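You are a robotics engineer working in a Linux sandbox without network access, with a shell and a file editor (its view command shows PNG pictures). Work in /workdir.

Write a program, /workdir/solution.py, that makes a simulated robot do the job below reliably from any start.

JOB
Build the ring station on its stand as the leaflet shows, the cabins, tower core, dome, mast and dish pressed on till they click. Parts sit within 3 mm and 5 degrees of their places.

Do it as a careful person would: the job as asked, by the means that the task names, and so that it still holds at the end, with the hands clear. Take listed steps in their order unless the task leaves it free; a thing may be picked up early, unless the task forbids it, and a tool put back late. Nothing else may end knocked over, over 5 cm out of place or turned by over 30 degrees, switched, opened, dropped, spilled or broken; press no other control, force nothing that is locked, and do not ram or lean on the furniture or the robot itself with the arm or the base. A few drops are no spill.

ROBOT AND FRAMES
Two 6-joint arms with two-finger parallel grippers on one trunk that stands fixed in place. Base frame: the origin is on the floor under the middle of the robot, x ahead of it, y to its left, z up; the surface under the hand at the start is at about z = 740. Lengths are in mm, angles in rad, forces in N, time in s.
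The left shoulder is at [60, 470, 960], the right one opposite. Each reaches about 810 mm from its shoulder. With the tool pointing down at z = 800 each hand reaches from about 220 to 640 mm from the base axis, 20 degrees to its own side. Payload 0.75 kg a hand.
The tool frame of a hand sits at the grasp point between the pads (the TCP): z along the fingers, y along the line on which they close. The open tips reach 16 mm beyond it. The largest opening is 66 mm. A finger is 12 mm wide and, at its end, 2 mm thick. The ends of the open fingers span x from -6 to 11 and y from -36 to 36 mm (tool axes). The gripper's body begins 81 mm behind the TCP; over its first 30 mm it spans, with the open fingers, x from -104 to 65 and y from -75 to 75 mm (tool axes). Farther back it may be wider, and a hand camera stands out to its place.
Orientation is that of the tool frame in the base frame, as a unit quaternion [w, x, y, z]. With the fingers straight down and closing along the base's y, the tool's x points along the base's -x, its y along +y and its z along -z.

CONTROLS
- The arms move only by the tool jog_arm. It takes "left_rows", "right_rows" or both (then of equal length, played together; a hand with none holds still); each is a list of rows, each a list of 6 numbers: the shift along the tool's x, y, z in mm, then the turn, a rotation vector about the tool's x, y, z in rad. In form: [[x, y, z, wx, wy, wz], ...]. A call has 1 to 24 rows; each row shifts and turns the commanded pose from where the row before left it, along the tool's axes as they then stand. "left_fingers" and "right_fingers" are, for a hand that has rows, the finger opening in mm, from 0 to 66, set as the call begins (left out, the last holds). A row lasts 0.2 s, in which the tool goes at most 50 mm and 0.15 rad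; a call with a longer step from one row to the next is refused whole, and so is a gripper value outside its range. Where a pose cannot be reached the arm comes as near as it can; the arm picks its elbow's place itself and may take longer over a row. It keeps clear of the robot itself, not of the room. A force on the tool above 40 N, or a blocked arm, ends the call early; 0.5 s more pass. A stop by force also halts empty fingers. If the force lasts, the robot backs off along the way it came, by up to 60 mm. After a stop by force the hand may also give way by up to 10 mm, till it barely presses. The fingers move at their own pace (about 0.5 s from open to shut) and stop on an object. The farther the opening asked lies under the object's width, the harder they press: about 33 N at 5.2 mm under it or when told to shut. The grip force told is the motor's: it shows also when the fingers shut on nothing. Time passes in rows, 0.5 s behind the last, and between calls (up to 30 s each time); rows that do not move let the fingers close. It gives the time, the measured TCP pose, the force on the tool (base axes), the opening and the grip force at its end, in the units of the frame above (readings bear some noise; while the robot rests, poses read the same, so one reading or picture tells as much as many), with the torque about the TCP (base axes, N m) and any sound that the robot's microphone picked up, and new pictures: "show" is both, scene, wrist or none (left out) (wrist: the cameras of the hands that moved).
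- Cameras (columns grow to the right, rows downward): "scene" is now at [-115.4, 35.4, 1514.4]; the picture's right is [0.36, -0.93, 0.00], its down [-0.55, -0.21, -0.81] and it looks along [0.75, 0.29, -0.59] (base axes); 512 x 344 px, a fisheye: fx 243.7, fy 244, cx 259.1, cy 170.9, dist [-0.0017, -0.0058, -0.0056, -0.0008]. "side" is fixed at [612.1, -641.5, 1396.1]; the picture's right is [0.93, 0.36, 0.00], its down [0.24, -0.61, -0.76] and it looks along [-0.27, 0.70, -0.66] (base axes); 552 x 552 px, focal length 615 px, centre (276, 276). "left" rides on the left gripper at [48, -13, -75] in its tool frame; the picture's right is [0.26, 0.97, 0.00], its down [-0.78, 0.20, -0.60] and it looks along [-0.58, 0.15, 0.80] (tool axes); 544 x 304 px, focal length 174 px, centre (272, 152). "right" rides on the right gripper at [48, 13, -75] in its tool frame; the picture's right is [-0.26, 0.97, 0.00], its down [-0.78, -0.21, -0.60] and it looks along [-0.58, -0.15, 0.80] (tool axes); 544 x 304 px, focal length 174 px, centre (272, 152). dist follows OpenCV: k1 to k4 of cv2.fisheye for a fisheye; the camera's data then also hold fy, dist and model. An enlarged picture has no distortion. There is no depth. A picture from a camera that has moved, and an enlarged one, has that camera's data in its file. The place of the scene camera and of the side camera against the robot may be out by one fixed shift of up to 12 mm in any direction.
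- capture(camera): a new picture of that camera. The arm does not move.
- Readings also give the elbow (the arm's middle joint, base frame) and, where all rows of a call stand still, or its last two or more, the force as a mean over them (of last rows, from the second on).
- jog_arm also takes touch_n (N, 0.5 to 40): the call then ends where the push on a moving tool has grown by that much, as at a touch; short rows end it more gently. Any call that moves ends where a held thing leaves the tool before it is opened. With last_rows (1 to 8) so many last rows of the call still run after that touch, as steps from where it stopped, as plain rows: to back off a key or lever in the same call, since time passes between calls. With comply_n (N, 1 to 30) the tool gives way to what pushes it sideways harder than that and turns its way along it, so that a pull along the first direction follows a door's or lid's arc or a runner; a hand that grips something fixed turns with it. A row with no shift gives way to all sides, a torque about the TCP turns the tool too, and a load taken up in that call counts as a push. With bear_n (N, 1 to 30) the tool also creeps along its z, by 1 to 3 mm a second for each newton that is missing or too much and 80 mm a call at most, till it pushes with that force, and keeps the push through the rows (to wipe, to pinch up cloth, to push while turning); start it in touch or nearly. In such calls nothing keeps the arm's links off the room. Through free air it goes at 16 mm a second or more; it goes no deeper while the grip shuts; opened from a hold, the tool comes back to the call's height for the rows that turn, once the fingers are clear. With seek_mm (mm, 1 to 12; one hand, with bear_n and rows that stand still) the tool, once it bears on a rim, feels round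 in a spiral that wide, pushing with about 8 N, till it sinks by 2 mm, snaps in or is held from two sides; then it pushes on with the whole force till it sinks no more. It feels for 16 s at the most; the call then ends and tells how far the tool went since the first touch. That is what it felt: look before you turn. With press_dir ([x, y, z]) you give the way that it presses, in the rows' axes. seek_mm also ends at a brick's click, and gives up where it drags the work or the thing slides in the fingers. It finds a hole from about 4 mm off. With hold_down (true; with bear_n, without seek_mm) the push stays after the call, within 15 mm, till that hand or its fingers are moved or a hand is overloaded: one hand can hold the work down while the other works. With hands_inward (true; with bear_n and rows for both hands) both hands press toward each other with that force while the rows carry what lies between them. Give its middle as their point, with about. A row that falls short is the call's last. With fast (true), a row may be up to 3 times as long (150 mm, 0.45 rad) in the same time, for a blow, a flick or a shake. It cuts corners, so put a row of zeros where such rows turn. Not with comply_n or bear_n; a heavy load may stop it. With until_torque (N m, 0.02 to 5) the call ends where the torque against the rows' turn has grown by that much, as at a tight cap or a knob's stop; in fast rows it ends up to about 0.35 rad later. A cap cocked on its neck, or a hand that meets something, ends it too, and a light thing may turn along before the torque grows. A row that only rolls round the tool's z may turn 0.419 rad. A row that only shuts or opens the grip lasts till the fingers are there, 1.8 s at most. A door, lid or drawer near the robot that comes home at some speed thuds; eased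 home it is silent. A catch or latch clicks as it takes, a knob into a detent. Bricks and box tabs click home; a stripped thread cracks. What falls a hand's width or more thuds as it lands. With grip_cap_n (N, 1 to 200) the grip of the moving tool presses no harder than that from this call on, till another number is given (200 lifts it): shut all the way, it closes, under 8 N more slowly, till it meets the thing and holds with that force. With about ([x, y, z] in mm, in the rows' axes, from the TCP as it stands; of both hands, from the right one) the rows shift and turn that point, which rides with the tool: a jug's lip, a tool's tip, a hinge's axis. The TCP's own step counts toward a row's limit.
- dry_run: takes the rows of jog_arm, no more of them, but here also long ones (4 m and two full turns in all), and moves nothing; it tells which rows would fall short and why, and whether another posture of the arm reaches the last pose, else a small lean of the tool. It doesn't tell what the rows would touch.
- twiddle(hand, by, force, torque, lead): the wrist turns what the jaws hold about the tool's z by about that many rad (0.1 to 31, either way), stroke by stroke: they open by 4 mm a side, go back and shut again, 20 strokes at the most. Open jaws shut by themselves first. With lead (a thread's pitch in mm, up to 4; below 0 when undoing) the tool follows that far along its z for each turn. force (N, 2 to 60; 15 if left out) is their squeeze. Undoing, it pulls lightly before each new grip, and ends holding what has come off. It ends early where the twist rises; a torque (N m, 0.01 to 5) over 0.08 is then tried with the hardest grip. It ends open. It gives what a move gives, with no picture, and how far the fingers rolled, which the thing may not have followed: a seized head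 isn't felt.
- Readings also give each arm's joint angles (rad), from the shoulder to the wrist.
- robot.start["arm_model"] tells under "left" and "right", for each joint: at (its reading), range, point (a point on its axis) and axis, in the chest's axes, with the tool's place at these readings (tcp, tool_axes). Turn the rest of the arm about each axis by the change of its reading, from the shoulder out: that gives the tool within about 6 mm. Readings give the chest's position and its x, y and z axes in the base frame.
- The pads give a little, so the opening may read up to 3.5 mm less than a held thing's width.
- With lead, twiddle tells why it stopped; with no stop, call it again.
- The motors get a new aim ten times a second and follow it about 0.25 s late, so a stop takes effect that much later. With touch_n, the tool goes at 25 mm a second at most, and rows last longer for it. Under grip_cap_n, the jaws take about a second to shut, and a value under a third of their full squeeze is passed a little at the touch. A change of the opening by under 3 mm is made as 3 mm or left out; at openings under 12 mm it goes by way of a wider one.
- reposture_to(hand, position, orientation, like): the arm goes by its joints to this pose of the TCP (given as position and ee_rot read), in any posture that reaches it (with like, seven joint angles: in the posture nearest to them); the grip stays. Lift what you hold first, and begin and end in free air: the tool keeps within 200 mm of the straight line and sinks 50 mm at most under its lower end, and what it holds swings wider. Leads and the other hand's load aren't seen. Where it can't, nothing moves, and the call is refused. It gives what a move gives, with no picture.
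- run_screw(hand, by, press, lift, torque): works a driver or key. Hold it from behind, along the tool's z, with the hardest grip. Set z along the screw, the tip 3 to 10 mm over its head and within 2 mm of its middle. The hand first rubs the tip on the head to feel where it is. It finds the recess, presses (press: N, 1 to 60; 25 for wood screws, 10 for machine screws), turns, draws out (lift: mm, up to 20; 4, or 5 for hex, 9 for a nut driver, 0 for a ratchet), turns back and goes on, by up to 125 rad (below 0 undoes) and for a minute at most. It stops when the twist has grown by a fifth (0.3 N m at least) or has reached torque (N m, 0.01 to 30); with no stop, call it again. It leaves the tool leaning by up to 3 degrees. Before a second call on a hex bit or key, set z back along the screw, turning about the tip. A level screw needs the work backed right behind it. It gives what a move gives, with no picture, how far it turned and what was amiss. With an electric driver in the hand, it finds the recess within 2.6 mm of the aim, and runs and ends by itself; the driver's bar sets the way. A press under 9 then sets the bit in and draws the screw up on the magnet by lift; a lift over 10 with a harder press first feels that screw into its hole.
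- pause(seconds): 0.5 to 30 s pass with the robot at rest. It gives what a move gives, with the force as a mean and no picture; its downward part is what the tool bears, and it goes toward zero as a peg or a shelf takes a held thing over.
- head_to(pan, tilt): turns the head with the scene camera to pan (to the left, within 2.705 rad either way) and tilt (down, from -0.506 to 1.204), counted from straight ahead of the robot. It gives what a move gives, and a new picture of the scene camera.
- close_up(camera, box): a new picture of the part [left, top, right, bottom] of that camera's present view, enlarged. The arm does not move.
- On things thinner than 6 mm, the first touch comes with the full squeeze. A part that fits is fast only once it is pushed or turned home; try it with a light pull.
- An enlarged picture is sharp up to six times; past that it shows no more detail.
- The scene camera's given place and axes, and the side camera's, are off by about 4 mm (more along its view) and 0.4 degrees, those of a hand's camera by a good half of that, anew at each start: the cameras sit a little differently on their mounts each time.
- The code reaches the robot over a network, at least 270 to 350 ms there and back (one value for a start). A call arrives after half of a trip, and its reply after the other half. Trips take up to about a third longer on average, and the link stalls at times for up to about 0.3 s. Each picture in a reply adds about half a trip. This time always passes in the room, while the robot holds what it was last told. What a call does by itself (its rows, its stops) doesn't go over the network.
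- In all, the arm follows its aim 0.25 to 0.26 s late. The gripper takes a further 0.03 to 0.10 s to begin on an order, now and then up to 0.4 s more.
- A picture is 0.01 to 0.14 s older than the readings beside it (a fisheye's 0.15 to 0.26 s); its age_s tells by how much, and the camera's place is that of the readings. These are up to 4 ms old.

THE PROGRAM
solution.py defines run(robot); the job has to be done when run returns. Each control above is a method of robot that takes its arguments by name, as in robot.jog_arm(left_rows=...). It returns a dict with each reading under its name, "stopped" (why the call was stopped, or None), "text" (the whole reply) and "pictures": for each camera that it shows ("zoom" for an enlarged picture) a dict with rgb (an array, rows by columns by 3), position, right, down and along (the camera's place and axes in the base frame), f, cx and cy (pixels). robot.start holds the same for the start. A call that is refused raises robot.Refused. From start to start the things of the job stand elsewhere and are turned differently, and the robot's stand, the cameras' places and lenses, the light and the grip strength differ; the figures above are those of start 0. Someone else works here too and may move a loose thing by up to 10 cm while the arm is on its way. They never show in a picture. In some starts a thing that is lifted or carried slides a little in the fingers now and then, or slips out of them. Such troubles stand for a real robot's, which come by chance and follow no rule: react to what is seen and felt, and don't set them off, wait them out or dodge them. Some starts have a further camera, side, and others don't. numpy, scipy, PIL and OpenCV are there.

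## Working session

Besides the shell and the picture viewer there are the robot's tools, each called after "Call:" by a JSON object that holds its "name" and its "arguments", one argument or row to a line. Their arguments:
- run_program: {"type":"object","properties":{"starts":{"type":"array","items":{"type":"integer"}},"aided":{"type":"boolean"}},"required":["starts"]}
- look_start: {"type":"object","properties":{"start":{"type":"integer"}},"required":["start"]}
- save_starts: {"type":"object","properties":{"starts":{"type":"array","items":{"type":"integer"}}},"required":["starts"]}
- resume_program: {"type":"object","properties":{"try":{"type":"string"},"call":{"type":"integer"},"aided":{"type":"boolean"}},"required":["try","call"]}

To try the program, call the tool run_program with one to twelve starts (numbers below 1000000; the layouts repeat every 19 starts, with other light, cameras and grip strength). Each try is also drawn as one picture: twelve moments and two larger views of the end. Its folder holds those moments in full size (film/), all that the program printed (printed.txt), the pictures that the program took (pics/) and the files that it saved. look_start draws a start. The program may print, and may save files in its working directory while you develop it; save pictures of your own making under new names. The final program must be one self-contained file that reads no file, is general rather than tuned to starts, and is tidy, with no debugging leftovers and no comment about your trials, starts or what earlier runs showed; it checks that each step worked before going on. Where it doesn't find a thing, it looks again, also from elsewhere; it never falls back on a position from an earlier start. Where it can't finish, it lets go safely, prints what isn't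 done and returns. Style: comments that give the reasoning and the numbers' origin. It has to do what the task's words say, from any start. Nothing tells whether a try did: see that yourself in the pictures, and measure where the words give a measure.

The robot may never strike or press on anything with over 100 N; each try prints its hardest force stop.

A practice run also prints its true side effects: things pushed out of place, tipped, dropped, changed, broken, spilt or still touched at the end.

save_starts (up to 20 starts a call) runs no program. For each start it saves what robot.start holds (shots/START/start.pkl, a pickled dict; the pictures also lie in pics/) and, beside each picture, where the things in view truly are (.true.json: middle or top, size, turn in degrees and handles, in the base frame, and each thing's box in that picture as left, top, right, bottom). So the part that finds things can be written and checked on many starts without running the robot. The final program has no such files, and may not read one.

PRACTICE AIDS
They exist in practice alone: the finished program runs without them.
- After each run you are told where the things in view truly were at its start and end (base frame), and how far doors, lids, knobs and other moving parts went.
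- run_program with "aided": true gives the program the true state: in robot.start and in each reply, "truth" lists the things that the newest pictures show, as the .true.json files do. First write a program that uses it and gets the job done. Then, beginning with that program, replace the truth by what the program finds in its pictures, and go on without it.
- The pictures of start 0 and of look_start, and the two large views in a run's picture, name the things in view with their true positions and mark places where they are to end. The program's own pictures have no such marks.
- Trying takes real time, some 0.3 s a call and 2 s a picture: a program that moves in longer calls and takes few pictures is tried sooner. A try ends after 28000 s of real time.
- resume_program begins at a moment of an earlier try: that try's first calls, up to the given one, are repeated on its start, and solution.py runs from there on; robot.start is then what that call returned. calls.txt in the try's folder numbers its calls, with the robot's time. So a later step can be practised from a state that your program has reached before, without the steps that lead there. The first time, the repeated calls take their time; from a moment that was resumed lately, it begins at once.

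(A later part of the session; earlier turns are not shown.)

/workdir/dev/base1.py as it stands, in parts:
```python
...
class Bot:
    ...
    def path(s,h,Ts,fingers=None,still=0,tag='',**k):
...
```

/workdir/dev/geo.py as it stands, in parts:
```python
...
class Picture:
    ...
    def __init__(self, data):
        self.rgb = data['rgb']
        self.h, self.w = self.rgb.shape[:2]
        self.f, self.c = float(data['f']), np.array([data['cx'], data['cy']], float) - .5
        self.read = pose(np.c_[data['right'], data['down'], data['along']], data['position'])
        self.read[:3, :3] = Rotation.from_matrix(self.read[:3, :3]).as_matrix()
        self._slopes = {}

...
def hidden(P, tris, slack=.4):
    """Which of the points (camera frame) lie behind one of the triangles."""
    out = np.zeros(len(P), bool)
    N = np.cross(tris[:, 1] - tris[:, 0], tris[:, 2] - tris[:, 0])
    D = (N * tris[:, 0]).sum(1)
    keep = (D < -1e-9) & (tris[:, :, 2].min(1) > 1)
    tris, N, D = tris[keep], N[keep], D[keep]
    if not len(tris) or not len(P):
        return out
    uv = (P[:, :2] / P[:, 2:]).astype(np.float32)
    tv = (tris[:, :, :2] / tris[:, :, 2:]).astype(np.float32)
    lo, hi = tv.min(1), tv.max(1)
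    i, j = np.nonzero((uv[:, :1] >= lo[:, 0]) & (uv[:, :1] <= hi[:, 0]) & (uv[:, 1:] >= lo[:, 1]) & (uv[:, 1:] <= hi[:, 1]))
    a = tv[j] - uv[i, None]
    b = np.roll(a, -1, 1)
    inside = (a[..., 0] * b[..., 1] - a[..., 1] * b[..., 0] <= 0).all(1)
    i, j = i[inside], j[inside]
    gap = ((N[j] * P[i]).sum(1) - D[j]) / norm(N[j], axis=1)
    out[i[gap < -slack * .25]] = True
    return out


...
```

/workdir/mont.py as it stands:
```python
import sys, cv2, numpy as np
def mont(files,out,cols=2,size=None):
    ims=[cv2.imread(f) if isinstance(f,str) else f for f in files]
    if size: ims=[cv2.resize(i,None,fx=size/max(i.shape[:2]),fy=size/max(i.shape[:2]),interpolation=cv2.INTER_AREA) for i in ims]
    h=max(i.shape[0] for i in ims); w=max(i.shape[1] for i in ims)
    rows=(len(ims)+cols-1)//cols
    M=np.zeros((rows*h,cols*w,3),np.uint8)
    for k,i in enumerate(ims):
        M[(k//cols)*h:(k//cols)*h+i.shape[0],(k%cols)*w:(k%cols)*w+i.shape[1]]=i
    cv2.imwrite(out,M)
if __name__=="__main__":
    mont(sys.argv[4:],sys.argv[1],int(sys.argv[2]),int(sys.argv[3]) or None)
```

View /tmp/m.png

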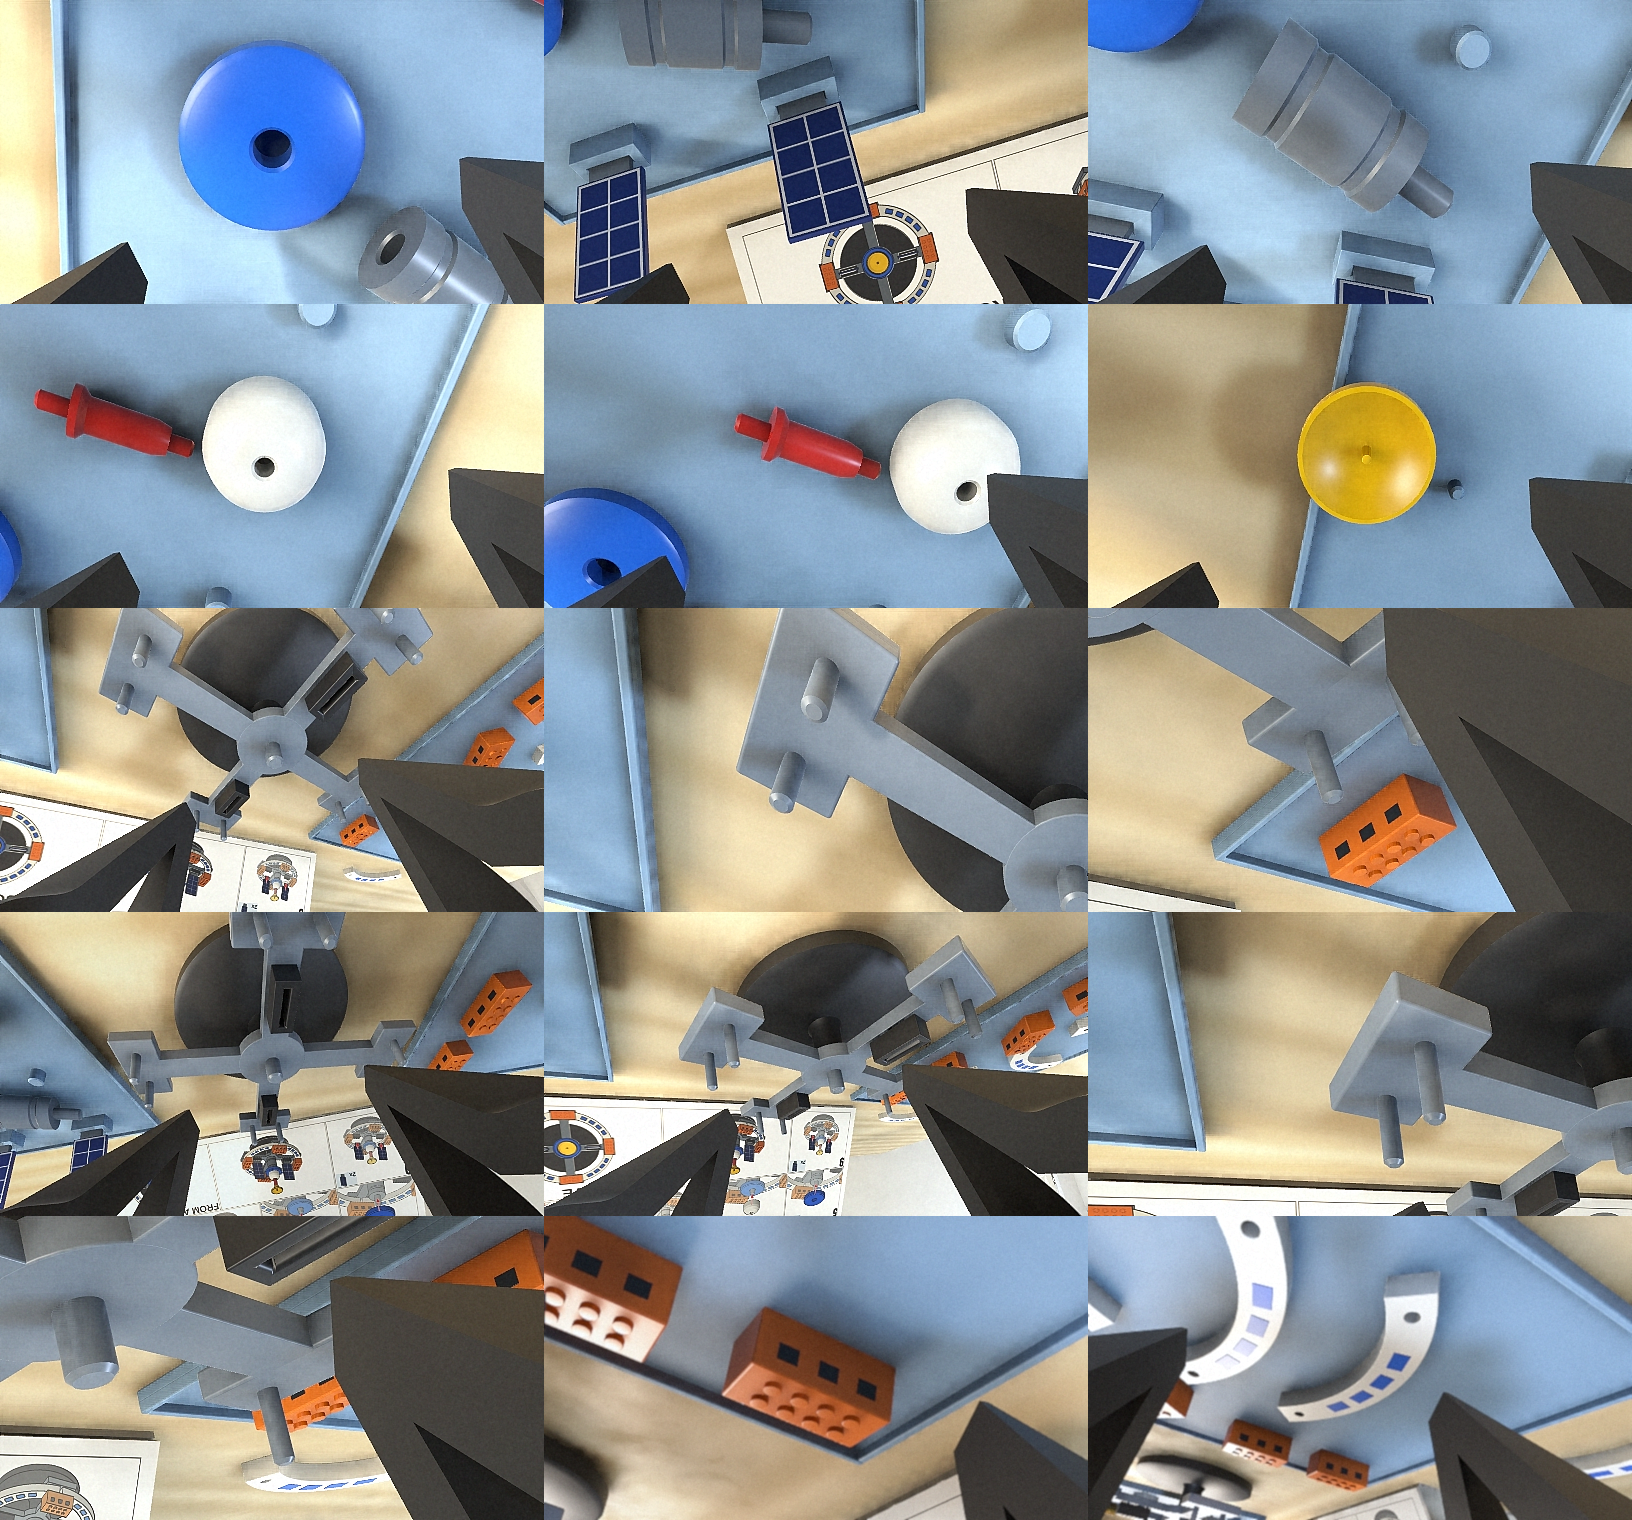

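```bash
mkdir -p /workdir/src; cd /workdir/src; cat > a_geo.py <<'EOF'
import numpy as np
import cv2
from scipy.optimize import least_squares
from scipy.spatial.transform import Rotation

cv2.setNumThreads(1)

# ---------------------------------------------------------------------------------------------
# Poses (4 x 4 matrices, mm and rad)
# ---------------------------------------------------------------------------------------------

inv = np.linalg.inv
norm = np.linalg.norm
rad = np.radians
PI = np.pi
EYE = np.eye(3)
UP = np.array([0., 0., 1.])


def turn(v):
    return cv2.Rodrigues(np.array(v, float))[0]


def turn_of(R):
    return Rotation.from_matrix(R[:3, :3]).as_rotvec()


def pose(R=EYE, p=(0, 0, 0)):
    T = np.eye(4)
    T[:3, :3], T[:3, 3] = R, p
    return T


def shift(x, y, z):
    return pose(EYE, (x, y, z))


def about_x(a):
    return pose(turn([a, 0, 0]))


def about_y(a):
    return pose(turn([0, a, 0]))


def about_z(a):
    return pose(turn([0, 0, a]))


def carry(T, P):
    return np.asarray(P, float) @ T[:3, :3].T + T[:3, 3]


def unit(v):
    return v / np.maximum(norm(v, axis=-1, keepdims=True), 1e-12)


def nudge(T, d):
    """T after the shift d[:3] and the turn d[3:] in its own frame."""
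    return T @ pose(turn(d[3:]), d[:3])


def apart(A, B):
    """The shift and turn, in A's frame, that lead from A to B."""
    D = inv(A) @ B
    return np.r_[D[:3, 3], turn_of(D)]


def angle(a, b):
    return np.arctan2(norm(np.cross(a, b)), np.dot(a, b))


def doubt(T, mm, degrees, axes=EYE):
    """The covariance of a nudge of T, from standard deviations along and about the given axes."""
    R = np.kron(np.eye(2), T[:3, :3].T @ axes)
    return R @ np.diag(np.r_[np.ones(3) * mm, np.ones(3) * rad(degrees)] ** 2) @ R.T


# ---------------------------------------------------------------------------------------------
# Solids
# ---------------------------------------------------------------------------------------------

class Shape:
    """A solid as its edges and its triangles.

    An edge is two points and the normals of the two faces that meet there. A sharp edge shows
    whenever one of these faces does, a smooth one only where it is part of the outline.
    paint numbers each edge's colour in TINTS; 0 stands for any colour."""

    def __init__(self, ends=(), normals=(), sharp=(), tris=(), paint=0):
        self.ends = np.array(ends, float).reshape(-1, 2, 3)
        self.normals = np.array(normals, float).reshape(-1, 2, 3)
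        self.sharp = np.array(sharp, bool)
        self.tris = np.array(tris, float).reshape(-1, 3, 3)
        self.paint = np.zeros(len(self.ends), int) + paint

    def __add__(self, o):
        return Shape(np.r_[self.ends, o.ends], np.r_[self.normals, o.normals], np.r_[self.sharp, o.sharp],
                     np.r_[self.tris, o.tris], np.r_[self.paint, o.paint])

    def at(self, T):
        return Shape(carry(T, self.ends), self.normals @ T[:3, :3].T, self.sharp, carry(T, self.tris), self.paint)

    def painted(self, paint):
        return Shape(self.ends, self.normals, self.sharp, self.tris, paint)

    def without(self, drop):
        """Less the edges whose middle points drop() picks: seams inside a flush joint."""
        keep = ~drop(self.ends.mean(1))
        return Shape(self.ends[keep], self.normals[keep], self.sharp[keep], self.tris, self.paint[keep])

    def skin(self, step):
        """Points all over the surface, about step apart."""
        out = []
        for a, b, c in self.tris:
            n = int(max(norm(b - a), norm(c - a), norm(c - b)) / step * 1.5) + 1
            i, j = np.nonzero(np.add.outer(np.arange(n + 1), np.arange(n + 1)) <= n)
            out.append(a + np.outer(i / n, b - a) + np.outer(j / n, c - a))
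        P = np.concatenate(out)
        return P[np.unique(np.round(P / step), axis=0, return_index=True)[1]]


def join(shapes):
    return sum(shapes, Shape())


def loft(rings, sharp_rings, cap=None):
    """The skin over closed polygons of equal count, anticlockwise and listed upward."""
    V = np.array(rings, float)
    W = np.roll(V, -1, 1)
    N = unit(np.cross(W[1:] - V[:-1], V[1:] - W[:-1]))
    n = V.shape[1]
    ends, normals, sharp = [], [], []
    around = [np.tile(-UP, (n, 1)), *N, np.tile(UP, (n, 1))]
    for i in range(len(V)):
        ends += zip(V[i], W[i])
        normals += zip(around[i], around[i + 1])
        sharp += [i in sharp_rings] * n
    for i in range(len(N)):
        if np.abs(N[i][:, 2]).min() < .999:
            before = np.roll(N[i], 1, 0)
            ends += zip(V[i], V[i + 1])
            normals += zip(before, N[i])
            sharp += list((before * N[i]).sum(1) < .8)
    sides = np.r_[np.stack([V[:-1], W[:-1], W[1:]], 2), np.stack([V[:-1], W[1:], V[1:]], 2)]
    cap = np.array(cap or [(0, k, k + 1) for k in range(1, n - 1)])
    return Shape(ends, normals, sharp, np.r_[sides.reshape(-1, 3, 3), V[0][cap[:, ::-1]], V[-1][cap]])


def circle(r, z, n=40):
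    a = np.arange(n) * 2 * PI / n
    r = r * 2 / (1 + np.cos(PI / n))        # the polygon straddles the true circle
    return np.c_[r * np.cos(a), r * np.sin(a), np.full(n, z)]


def rectangle(x0, x1, y0, y1, z):
    return [(x0, y0, z), (x1, y0, z), (x1, y1, z), (x0, y1, z)]


def lathe(profile, n=40, smooth=()):
    """A turned part from its (radius, height) outline; the rings in smooth are no creases."""
    return loft([circle(r, z, n) for r, z in profile], set(range(len(profile))) - set(smooth))


def prism(outline, z0, z1, cap=None):
    return loft([[(x, y, z) for x, y in outline] for z in (z0, z1)], {0, 1}, cap)


def block(x0, x1, y0, y1, z0, z1):
    return loft([rectangle(x0, x1, y0, y1, z) for z in (z0, z1)], {0, 1})


def mark(outline, normal=UP):
    """A closed line on a face: a window, a printed cell, the mouth of a hole."""
    P = np.array(outline, float)
    return Shape(list(zip(P, np.roll(P, -1, 0))), [(normal, normal)] * len(P), [True] * len(P))


def wall_mark(x0, x1, z0, z1, y):
    return mark([(x0, y, z0), (x1, y, z0), (x1, y, z1), (x0, y, z1)], (0, np.sign(y), 0))
EOF
cat > c_vis.py <<'EOF'
from b_models import *

# ---------------------------------------------------------------------------------------------
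# Fitting a known solid to pictures by its edges
# ---------------------------------------------------------------------------------------------


class View:
    """An undistorted picture, its lens, and where its camera stood."""

    def __init__(self, data):
        self.rgb = data['rgb']
        self.h, self.w = self.rgb.shape[:2]
        self.f, self.c = float(data['f']), np.array([data['cx'], data['cy']], float) - .5
        R = Rotation.from_matrix(np.c_[data['right'], data['down'], data['along']]).as_matrix()
        self.camera = pose(R, data['position'])
        self.cover = np.zeros((0, 3, 3))       # triangles (camera frame) that may hide what is fitted
        self.kept = {}

    def variant(self, camera=None, cover=()):
        """The same picture, with its camera given in another frame or with more things in the way."""
        v = object.__new__(View)
        v.__dict__.update(self.__dict__)
        v.camera = self.camera if camera is None else camera
        v.cover = np.concatenate([self.cover] + [carry(inv(v.camera) @ T, shape.tris) for shape, T in cover])
        return v

    def pixel(self, C):
        return C[..., :2] / np.maximum(C[..., 2:], 1.) * self.f + self.c

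    def project(self, P):
        return self.pixel(carry(inv(self.camera), P))

    def on_level(self, uv, z):
        """The points at height z that these pixels show."""
        uv = np.asarray(uv, float)
        ray = np.concatenate([(uv - self.c) / self.f, np.ones_like(uv[..., :1])], -1) @ self.camera[:3, :3].T
        return self.camera[:3, 3] + ray * (z - self.camera[2, 3]) / ray[..., 2:]

    def once(self, key, make):
        if key not in self.kept:
            self.kept[key] = make()
        return self.kept[key]

    def slopes(self, blur):
        def make():
            I = cv2.GaussianBlur(self.rgb.astype(np.float32), (0, 0), blur)
            level = cv2.blur(I, (int(20 * blur),) * 2) + 40      # contrast counts alike in light and shade
            return [cv2.Sobel(I, cv2.CV_32F, a, 1 - a, scale=1 / 8) / level for a in (1, 0)]
        return self.once(('slopes', blur), make)

    def chroma(self):
        def make():
            L = np.log(cv2.GaussianBlur(self.rgb.astype(np.float32), (0, 0), 1) + 8)
            return L[..., 0] - L[..., 2], L[..., 1] - (L[..., 0] + L[..., 2]) / 2
        return self.once('chroma', make)

    def likeness(self, paint):
        """For each pixel, from 0 to 1, how well it has that colour."""
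        def make():
            (a, b), (a0, b0, da, db) = self.chroma(), TINTS[paint]
            return 1 / (1 + (((a - a0) / da) ** 2 + ((b - b0) / db) ** 2) ** 2)
        return self.once(('likeness', paint), make)

    def edge_map(self, paint, way):
        """At a quarter of the size: how much there is an edge with that colour behind it.

        way counts the edge's outward normal in sixteenths of a turn; from 16 on, either side will do."""
        def plain():
            gx, gy = self.slopes(1.5)
            g = norm(gx * c + gy * s, axis=2) - 1.5 * norm(gy * c - gx * s, axis=2)
            return np.maximum(g, 0) / (np.maximum(g, 0) + .02)

        def make():
            g = self.once(('plain', way % 8), plain)
            if paint:
                like = self.likeness(paint)
                g = g * (.25 + .75 * np.max([np.roll(like, (round(d * s), round(d * c)), (0, 1))
                                             for d in ((3,) if way < 16 else (3, -3))], 0))
            g = cv2.dilate(g.astype(np.float32), np.ones((6, 6)))
            return cv2.resize(g, (self.w // 4, self.h // 4), interpolation=cv2.INTER_AREA)
        c, s = np.float32([np.cos(way * PI / 8), np.sin(way * PI / 8)])
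        return self.once(('map', paint, way), make)


def hidden(P, tris):
    """Which of the points (camera frame) lie behind one of the triangles."""
    out = np.zeros(len(P), bool)
    N = np.cross(tris[:, 1] - tris[:, 0], tris[:, 2] - tris[:, 0])
    D = (N * tris[:, 0]).sum(1)
    keep = (D < -1e-9) & (tris[:, :, 2].min(1) > 1)
    tris, N, D = tris[keep], N[keep], D[keep]
    uv = (P[:, :2] / P[:, 2:]).astype(np.float32)
    tv = (tris[:, :, :2] / tris[:, :, 2:]).astype(np.float32)
    lo, hi = tv.min(1), tv.max(1)
    i, j = np.nonzero((uv[:, :1] >= lo[:, 0]) & (uv[:, :1] <= hi[:, 0]) &
                      (uv[:, 1:] >= lo[:, 1]) & (uv[:, 1:] <= hi[:, 1]))
    a = tv[j] - uv[i, None]
    b = np.roll(a, -1, 1)
    inside = (a[..., 0] * b[..., 1] - a[..., 1] * b[..., 0] <= 0).all(1)
    i, j = i[inside], j[inside]
    out[i[((N[j] * P[i]).sum(1) - D[j]) / norm(N[j], axis=1) < -.1]] = True
    return out


class Contour:
    """Points along the edges that a view should show of a shape at T."""

    def __init__(self, shape, T, view, most=500):
        self.view, self.T = view, inv(view.camera) @ T
        R = self.T[:3, :3]
        E = carry(self.T, shape.ends)
        front = (shape.normals @ R.T * E.mean(1)[:, None]).sum(2) < 0
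        outline = front[:, 0] != front[:, 1]
        uv = view.pixel(E)
        use = np.nonzero((outline | shape.sharp & front.any(1)) & (E[:, :, 2].min(1) > 5) &
                         (uv.max(1) > 0).all(1) & (uv.min(1) < (view.w, view.h)).all(1))[0]
        run = np.r_[0, np.cumsum(np.minimum(norm(uv[use, 1] - uv[use, 0], axis=1), 2000))]
        s = np.arange(1, run[-1], max(2.5, run[-1] / most))
        k = np.searchsorted(run, s, 'right') - 1
        e, t = use[k], (s - run[k]) / (run[k + 1] - run[k])
        D = shape.ends[e, 1] - shape.ends[e, 0]
        P = shape.ends[e, 0] + t[:, None] * D
        C = carry(self.T, P)
        u = view.pixel(C)
        ok = (u > 3).all(1) & (u < (view.w - 4, view.h - 4)).all(1)
        ok[ok] = ~hidden(C[ok], np.r_[carry(self.T, shape.tris), view.cover])
        self.share = ok.mean() if len(ok) else 0.
        e, D, self.P, self.C, self.u = e[ok], D[ok], P[ok], C[ok], u[ok]
        self.edge, self.part = e, t[ok]
        self.outline, self.paint = outline[e], shape.paint[e]
        d = unit(view.pixel(self.C + .01 * unit(D) @ R.T) - self.u)
        n = np.c_[-d[:, 1], d[:, 0]]
        outward = view.pixel(self.C + .01 * shape.normals[e].sum(1) @ R.T) - self.u
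        self.n = n * np.where((outward * n).sum(1, keepdims=True) < 0, -1, 1)

    def pull(self):
        """How the points move along their normals (pixels) with a nudge of the shape."""
        z = self.C[:, 2:]
        g = np.c_[self.n, -(self.n * self.C[:, :2]).sum(1, keepdims=True) / z] * self.view.f / z @ self.T[:3, :3]
        return np.c_[g, np.cross(self.P, g)]

    def steps(self, reach, blur):
        """The colour steps that lie on the normals: the offsets searched, and each step's place and strength."""
        step = blur / 2
        t = np.arange(-np.ceil(reach / step) - 1, np.ceil(reach / step) + 2) * step
        line = self.u[:, None] + t[:, None] * self.n[:, None]
        along = np.c_[self.n[:, 1], -self.n[:, 0]][:, None]
        X, Y = (sum(sample(g, line + s * blur * along) for s in (-1.5, 0, 1.5)) / 3 for g in self.view.slopes(blur))
        nx, ny = self.n.T[:, :, None, None]
        g, skew = norm(X * nx + Y * ny, axis=2), norm(X * ny - Y * nx, axis=2)
        a, b, c = g[:, :-2], g[:, 1:-1], g[:, 2:]
        peak = (b > a) & (b >= c)
        place = t[1:-1] + step * .5 * (a - c) / np.minimum(a - 2 * b + c, -1e-9) * peak
        strength = np.maximum(b - 2 * skew[:, 1:-1], 0) * blur * peak
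        strength = strength / (strength + .02) * (strength > .005)
        # Glare can take a part's colour away, so the wrong colour inside only weakens an outline.
        for paint in set(self.paint) - {0}:
            i = (self.paint == paint) & self.outline
            if i.any():
                inside = line[i, 1:-1] - (1 + 1.5 * blur) * self.n[i, None]
                strength[i] *= .4 + .6 * sample(self.view.likeness(paint), inside)
        return t[1:-1], place, strength


def sample(image, uv):
    return cv2.remap(image, uv.astype(np.float32), None, cv2.INTER_LINEAR)


def sweep(shape, T, view, reach):
    """Slides the shape's picture by up to reach pixels; gives the best match's score and pose."""
    c = Contour(shape, T, view, 300)
    if len(c.u) < 10:
        return 0., T
    r = int(reach / 4) + 1
    ways = np.round(np.arctan2(c.n[:, 1], c.n[:, 0]) / (PI / 8)).astype(int) % 16
    ways = np.where(c.outline, ways, 16 + ways % 8)
    maps = {key: np.pad(view.edge_map(*key), r + 1) for key in set(zip(c.paint, ways))}
    S = np.zeros((2 * r + 1, 2 * r + 1), np.float32)
    for (x, y), paint, way in zip((c.u // 4).astype(int) + 1, c.paint, ways):
        S += maps[paint, way][y:y + 2 * r + 1, x:x + 2 * r + 1]
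    y, x = np.unravel_index(S.argmax(), S.shape)
    middle = c.C.mean(0)
    move = np.array([x - r, y - r, 0]) * 4 / view.f * middle[2]
    return S.max() / (len(c.u) + 10), shift(*view.camera[:3, :3] @ move) @ T


class Fit:
    """The pose of a shape that best explains some views, beginning at start and drawn toward prior.

    T is the pose and cov its covariance; match is the share of the expected edges that were found."""

    # Search length (pixels), blur, number of starts, and the widths within which edges count.
    ROUNDS = [(20, 2., 24, (7, 5, 3.5, 2.5)), (12, 1.4, 24, (3.5, 2.5, 1.7)), (7, 1., 16, (2, 1.4, 1)), (4, 1., 1, (1, .8))]

    def __init__(self, shape, views, prior, cov, start=None, first=0):
        self.T, self.cov = prior if start is None else start, cov
        self.match, self.count, self.score = 0., 0, 0.
        dice = np.random.default_rng(0)
        for reach, blur, starts, widths in self.ROUNDS[first:]:
            seen = [c for c in (Contour(shape, self.T, v) for v in views) if len(c.u) >= 8]
            if not seen:
                self.match = 0.
                return
            J = np.concatenate([c.pull() for c in seen])
            found = [c.steps(reach, blur) for c in seen]
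            t, place, strength = found[0][0], *(np.concatenate([f[k] for f in found]) for k in (1, 2))
            # Neighbouring points err alike, so a view counts as 40 points, each good to
            # 0.3 pixel in the picture and 0.12 mm in the model.
            worth = np.concatenate([np.full(len(c.u), min(1, 40 / len(c.u))) for c in seen])
            noise = .3 ** 2 + np.concatenate([.12 * c.view.f / c.C[:, 2] for c in seen]) ** 2
            JJ = (J[:, :, None] * J[:, None]).reshape(-1, 36)
            W, home, rows = inv(cov), apart(self.T, prior), np.arange(len(J))
            X = dice.multivariate_normal(np.zeros(6), inv(W + JJ.mean(0).reshape(6, 6) * 40 / reach ** 2), starts)
            X[0] = 0
            for w in widths:
                bell = np.exp(-.5 * (np.subtract.outer(t, t) / w) ** 2)
                L = strength ** 2 @ bell
                target = (strength ** 2 * place) @ bell / (L + 1e-12)
                for _ in range(5):
                    k = np.clip(np.round((X @ J.T - t[0]) / (t[1] - t[0])).astype(int), 0, len(t) - 1)
                    like = L[rows, k]
                    weight = like / (like + .05) * worth / (noise + w * w / 9)
                    H = (weight @ JJ).reshape(-1, 6, 6) + W
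                    X = np.linalg.solve(H, ((weight * target[rows, k]) @ J + W @ home)[..., None])[..., 0]
            score = 4 * np.log1p(like / .05) @ worth - .5 * np.einsum('ki,ij,kj->k', X - home, W, X - home)
            best = score.argmax()
            self.T, self.cov, self.score = nudge(self.T, X[best]), inv(H[best]), score[best]
            near = np.abs(place - (J @ X[best])[:, None]) < .7 + np.sqrt(noise)[:, None]
            self.match, self.count = np.minimum((strength * near).max(1) * 2.5, 1).mean(), len(J)
EOF
cat > b_models.py <<'EOF'
from a_geo import *

# A colour as log(red / blue) and log(green / sqrt(red blue)), which shade leaves alone, and how far
# each may stray with the light and the camera's cast.
GREY, WHITE, ORANGE, BLUE, RED, YELLOW, NAVY, SLATE = range(1, 9)
TINTS = {GREY: (-.1, 0, .27, .12), WHITE: (0, 0, .25, .12), ORANGE: (1.55, .1, .7, .22), BLUE: (-1.35, 0, .6, .25),
         RED: (1.2, -.5, .8, .3), YELLOW: (1.5, .52, .75, .22), NAVY: (-.55, -.15, .7, .25), SLATE: (-.42, .04, .25, .12)}
#DEV
import sys; sys.path.insert(0, '/workdir/src')
def m_stand(p):
    zt=p['zt'];z0=zt-p['th'];a=p['aw'];hub=p['hub'];x0,x1,w=p['x0'],p['x1'],p['pw']
    xa=np.sqrt(hub**2-a*a)
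    arm=prism([(xa,-a),(x0,-a),(x0,a),(xa,a)],z0,zt)
    arm=arm.without(lambda m:(m[:,0]>x0-.01)|((m[:,0]<xa+.01)&(np.abs(m[:,1])<a-.01)))
    pad=prism([(x0,-w),(x1,-w),(x1,w),(x0,w),(x0,a),(x0,-a)],zt-p['pth'],zt)
    pad=pad.without(lambda m:(m[:,0]<x0+.01)&(np.abs(m[:,1])<a-.01))
    peg=lathe([(p['pr'],zt),(p['pr'],p['pz']),(p['pr']-p['pc'],p['ptop'])],16)
    arm=arm+pad+join(peg.at(shift(p['px'],s*p['py'],0)) for s in(1,-1))
    s0,s1,sw,sz=p['s0'],p['s1'],p['sw'],p['sz']
    slot=block(s0,s1,-sw,sw,zt,sz)+mark(rectangle(p['m0'],p['m1'],-p['mw'],p['mw'],sz))
    H=lathe([(hub,z0),(hub,zt)],64).without(lambda m:np.abs(m[:,:2]).min(1)<a)
    return (join(arm.at(about_z(k*PI/2)) for k in range(4))+slot+slot.at(about_z(PI))+H
        +lathe([(p['cr'],zt),(p['cr'],p['ctop']-p['cc']),(p['cr']-p['cc'],p['ctop'])],24)
        +lathe([(p['dr'],0),(p['dr'],p['dh'])],64)).painted(GREY)
def m_segment(p):
    ri,ro,A,h=p['ri'],p['ro'],p['A']/80,p['h'];n=20
    a=np.linspace(-A,A,n+1)
    out=[(ro*np.cos(t),ro*np.sin(t)) for t in a]+[(ri*np.cos(t),ri*np.sin(t)) for t in a[::-1]]
    cap=[t for k in range(n) for t in((k,k+1,2*n-k),(k,2*n-k,2*n+1-k))]
    S=prism(out,0,h,cap)
    for s in(1,-1): S=S+mark(circle(p['hr'],h,20)+[p['hx'],s*p['hy'],0])+mark(circle(p['hr'],0,20)+[p['hx'],s*p['hy'],0],-UP)
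    for k in(-1.5,-.5,.5,1.5):
        S=S+mark(rectangle(p['w0'],p['w1'],-p['ww'],p['ww'],h)).at(about_z(k*p['wp']/80))
    return S.at(shift(-80,0,0)).painted(WHITE)
def m_cabin(p):
    S=block(-p['l'],p['l'],-p['w'],p['w'],0,p['h'])
    for k in(-1,0,1):
        for s in(1,-1): S=S+wall_mark(k*p['wp']-p['ww'],k*p['wp']+p['ww'],p['w0'],p['w1'],s*(p['w']+.1))
    stud=lathe([(p['sr'],p['h']),(p['sr'],p['top'])],12)
    return (S+join(stud.at(shift(i*p['sx'],j*p['sy'],0)) for i in(-1.5,-.5,.5,1.5) for j in(-.5,.5))).painted(ORANGE)
def m_core(p):
    r,g,c=p['r'],p['g'],p['c']
    pr=[(r,0)]
    for z in(p['g1'],p['g2']): pr+=[(r,z-p['gw']),(g,z-p['gw']+c),(g,z+p['gw']-c),(r,z+p['gw'])]
    pr+=[(r,p['h']),(p['pr'],p['h']),(p['pr'],p['top']-p['pc']),(p['pr']-p['pc'],p['top'])]
    return (lathe(pr,32)+mark(circle(p['hr'],0),-UP)).painted(GREY)
def m_deck(p):
    r,h=p['r'],p['h']
    return (lathe([(r-p['c'],0),(r,p['c']),(r,p['z1']),(p['r2'],h)],48,smooth=[1,3])+mark(circle(p['hr'],h))+mark(circle(p['hr'],0),-UP)).painted(BLUE)
def m_dome(p):
    a=np.linspace(0,p['amax']/10,9)
    pr=[(p['r'],0)]+[(p['r']*np.cos(t),p['z1']+p['b']*np.sin(t)) for t in a]
    return (lathe(pr,36,smooth=range(1,10))+mark(circle(p['hr'],p['h'],20))+mark(circle(p['br'],0),-UP)).painted(WHITE)
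def m_mast(p):
    c=p['c']
    return lathe([(p['br']-c,0),(p['br'],c),(p['br'],p['z1']),(p['fr'],p['z1']),(p['fr'],p['z2']),(p['r'],p['z3']),(p['r'],p['z4']),(p['r2'],p['z5']),(p['tr'],p['z5']),(p['tr'],p['top']-c),(p['tr']-c,p['top'])],24,smooth=[6]).painted(RED)
def m_dish(p):
    return lathe([(p['hr'],0),(p['hr'],p['z1']),(p['r'],p['z2']),(p['r'],p['top']),(p['ri'],p['top']),(2,p['zb']),(p['pr'],p['zb']),(p['pr'],p['pt'])],36,smooth=[5,6]).painted(YELLOW)
def m_panel(p):
    w,t=p['w'],p['t']
    S=block(-w,w,-t,t,p['z0'],p['top'])
    for s in(1,-1):
        for i in(-.5,.5):
            for j in(-1.5,-.5,.5,1.5):
                x=i*p['cx'];z=p['cz']+j*p['cp'];S=S+wall_mark(x-p['cw'],x+p['cw'],z-p['ch'],z+p['ch'],s*(t+.1))
    return S.painted(NAVY)+block(-p['tw'],p['tw'],-p['tt'],p['tt'],0,p['z0']).painted(GREY)
PAR=dict(
 stand=dict(zt=48,th=7.55,pth=7.5,aw=8,hub=22,x0=68.15,x1=90.3,pw=22.75,pr=2.45,ptop=67,pz=65.8,pc=1.2,px=80,py=12,s0=34.1,s1=61.85,sw=5.85,sz=60,m0=37.3,m1=58.7,mw=2.6,cr=4.93,ctop=62,cc=1.2,dr=60,dh=9),
 segment=dict(ri=72.2,ro=89.1,A=60.6,h=9.5,hr=2.7,hx=65.2,hy=48.08,w0=77.4,w1=84.2,ww=5.4,wp=16.7),
 cabin=dict(l=20.75,w=9.85,h=17.55,wp=12,ww=3,w0=8.3,w1=13.2,sr=2.4,top=19.2,sx=8,sy=8),
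 core=dict(r=14,g=13,c=1,g1=10.5,g2=33.5,gw=2.5,h=44,pr=4.93,top=63,pc=1.2,hr=6.2),
 deck=dict(r=25,h=10,z1=8,r2=22,hr=6.2,c=1),
 dome=dict(r=17,z1=10,b=14,amax=13.8,h=23.5,hr=3.2,br=6.2),
 mast=dict(br=2.4,c=.9,z1=9,fr=7,z2=11,r=4.8,z3=13,z4=31,r2=3.8,z5=35,tr=2.4,top=42),
 dish=dict(hr=7,z1=7,r=18,z2=14,top=18,ri=16.7,zb=11,pr=1.3,pt=17),
 panel=dict(w=16,t=2,z0=20,top=76,tw=10.7,tt=1.5,cx=14.35,cz=48.15,cp=13.66,cw=6.6,ch=6.1))
MK=dict(stand=m_stand,segment=m_segment,cabin=m_cabin,core=m_core,deck=m_deck,dome=m_dome,mast=m_mast,dish=m_dish,panel=m_panel)
SHAPES={k:MK[k](PAR[k]) for k in MK}
#END


def fingers(opening):
    """The two fingers in the tool's frame; only their tapering ends have edges to be fitted."""
    out = Shape()
    for side in (1, -1):
        def section(x0, x1, y0, y1, z):
            return rectangle(x0, x1, *sorted((side * (y0 + opening / 2), side * (y1 + opening / 2))), z)
        knee = section(-19.5, 19.3, 4.9, 24.2, -37)
        end = loft([knee, section(-1.1, 8.4, 0, 2.4, 15.6)], ()).without(lambda m: m[:, 2] < -36)
        end.sharp[:] = False
        root = loft([section(-19, 19, 8, 28, -81), section(-19, 25, 8, 29, -58), section(-17, 22.5, 8, 29, -48), knee], ())
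        out = out + end + Shape(tris=root.tris)
    return out
EOF
cd /workdir/dev; cat > dv.py <<'EOF'
import sys,pickle,time,os
os.environ.setdefault('OMP_NUM_THREADS','1');os.environ.setdefault('OPENBLAS_NUM_THREADS','1')
sys.path[:0]=['/workdir/src','/workdir']
from c_vis import *
import mont
np.set_printoptions(precision=2,suppress=True,linewidth=200)
NAME={'station stand':'stand','ring segment':'segment','cabin':'cabin','tower core':'core','deck ring':'deck','dome':'dome','mast':'mast','radar dish':'dish','solar panel':'panel'}
def draw(view,items,up=1,most=900):
    I=cv2.resize(view.rgb[...,::-1],None,fx=up,fy=up,interpolation=cv2.INTER_CUBIC).copy()
    for k,(shape,T) in enumerate(items):
        c=Contour(shape,T,view,most)
        for x,y in (c.u+.5)*up: I[int(y),int(x)]=[(0,255,0),(255,0,255),(0,255,255),(255,255,0)][k%4]
    return I
def nominal(h):
    sg=1 if h=='right' else -1
    R=np.array([[-.257*sg,-.776,-.576],[.966,-.206*sg,-.153*sg],[0,-.596,.803]]);return pose(Rotation.from_matrix(R).as_matrix(),[47.65,12.7*sg,-74.8])
def truth_poses(t):
    k=NAME[t['name']];y=rad(t['yaw']);c=shift(*t['centre'])
    if k=='stand': return [shift(*t['centre'][:2],740)@about_z(y)]
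    if k=='segment': return [c@about_z(y+np.pi/2)@shift(8,0,-5)]
    if k=='cabin': return [c@about_z(y+np.pi/2)@shift(0,0,-9)]
    h=t['size'][2]
    if t['tilt']>30: return [c@about_z(y+j*np.pi/12)@about_y(rad(t['tilt']))@shift(0,0,-h/2) for j in (range(24) if k=='mast' else (0,6,12,18))]
    return [c@about_z(y)@shift(0,0,-h/2)]
EOF
cat > t_fit.py <<'EOF'
from dv import *
rng=np.random.default_rng(1);S=SHAPES['stand']
for st in(0,3,8):
    L=pickle.load(open(f'/workdir/runs/006_start{st}/log.pkl','rb'));HE={}
    for e in L:
        if e['tag']=='fingers':
            h=e['args']['camera'];v=View(e['pics']['zoom']).variant(nominal(h));op=e['state'][h+'_opening']
            f=Fit(fingers(op),[v],pose(),doubt(pose(),3,.02));f=Fit(fingers(op),[v],pose(),doubt(pose(),3,.02),f.T)
            print(st,h,op,'%.2f'%f.match,f.T[:3,3],np.sqrt(np.diag(f.cov))[:3]);HE.setdefault(h,inv(f.T)@nominal(h))
    out=[];t0=time.time();n=0
    for e in [e for e in L if e['tag']=='stand'][::3]:
        h=e['args']['camera'];v=View(e['pics']['zoom']);v=v.variant(cover=[(fingers(66),v.camera@inv(HE[h]))])
        W=truth_poses([t for t in e['r']['truth'] if t['name']=='station stand'][0])[0];F=[]
        for i in range(4):
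            T=nudge(W,rng.normal(size=6)*[4,4,4,.02,.02,.02]);s,T=sweep(S,T,v,90)
            F.append(Fit(S,[v],T,doubt(T,10,5)));n+=1
        b=max(F,key=lambda f:f.score);d=np.array([apart(b.T,f.T) for f in F])
        out.append('%.2f/%.2f %.1f %.1f'%(b.match,min(f.match for f in F),norm(d[:,:3],axis=1).max(),57*norm(d[:,3:],axis=1).max()))
    print(' | '.join(out),'t',(time.time()-t0)/n)
EOF
python3 t_fit.py
```

```text
0 right 66.0 0.97 [-0.56  1.56 -1.36] [0.05 0.03 0.13]
0 right 40.0 0.98 [-0.57  1.6  -1.38] [0.08 0.04 0.22]
0 right 14.0 0.90 [-0.55  1.6  -1.54] [0.25 0.07 0.63]
0 left 66.0 0.99 [-2.49  1.41  2.38] [0.05 0.03 0.14]
0 left 40.0 0.99 [-2.55  1.41  2.45] [0.08 0.04 0.23]
0 left 14.0 0.98 [-2.65  1.4   2.61] [0.26 0.09 0.65]
0.75/0.74 0.0 0.1 | 0.67/0.66 0.0 0.0 | 0.74/0.73 0.0 0.1 | 0.71/0.71 0.0 0.1 | 0.70/0.70 0.1 0.1 | 0.74/0.73 0.1 0.1 | 0.74/0.74 0.0 0.0 | 0.80/0.79 0.1 0.1 | 0.78/0.77 0.0 0.0 | 0.77/0.75 0.1 0.0 | 0.75/0.74 0.1 0.1 | 0.78/0.78 0.1 0.1 t 0.041718179980913796
3 right 65.9 0.99 [-0.   -1.17  0.76] [0.05 0.03 0.14]
3 right 40.0 0.98 [-0.05 -1.17  0.82] [0.08 0.04 0.22]
3 right 14.0 0.95 [ 0.24 -1.05  0.08] [0.24 0.09 0.63]
3 left 65.9 0.97 [-1.22 -0.4   4.67] [0.05 0.03 0.14]
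3 left 40.0 0.99 [-1.31 -0.33  4.82] [0.08 0.04 0.23]
3 left 14.0 0.97 [-1.24 -0.33  4.59] [0.25 0.08 0.66]
0.74/0.74 0.1 0.0 | 0.70/0.70 0.1 0.1 | 0.63/0.61 0.2 0.2 | 0.77/0.77 0.0 0.0 | 0.70/0.70 0.1 0.2 | 0.78/0.76 0.1 0.0 | 0.78/0.77 0.0 0.0 | 0.80/0.78 0.1 0.1 | 0.75/0.75 0.0 0.0 | 0.78/0.76 0.0 0.0 | 0.80/0.80 0.0 0.0 | 0.81/0.80 0.0 0.0 t 0.03988721470038096
8 right 66.0 0.99 [0.13 0.01 0.15] [0.05 0.03 0.13]
8 right 40.0 0.95 [ 0.03 -0.03  0.42] [0.08 0.04 0.22]
8 right 14.0 0.98 [ 0.15 -0.03  0.07] [0.24 0.08 0.63]
8 left 66.0 1.00 [ 2.1  -2.92  0.89] [0.04 0.03 0.13]
8 left 40.0 1.00 [ 2.07 -2.94  0.95] [0.07 0.04 0.21]
8 left 14.0 1.00 [ 1.99 -2.93  1.13] [0.23 0.06 0.62]
0.72/0.71 0.0 0.0 | 0.74/0.69 0.1 0.1 | 0.72/0.72 0.1 0.1 | 0.71/0.68 0.1 0.0 | 0.77/0.77 0.1 0.0 | 0.69/0.67 0.1 0.1 | 0.70/0.70 0.0 0.0 | 0.80/0.77 0.1 0.1 | 0.80/0.80 0.1 0.1 | 0.80/0.77 0.1 0.1 | 0.73/0.72 0.0 0.0 | 0.68/0.64 0.4 0.6 t 0.04067938029766083
```

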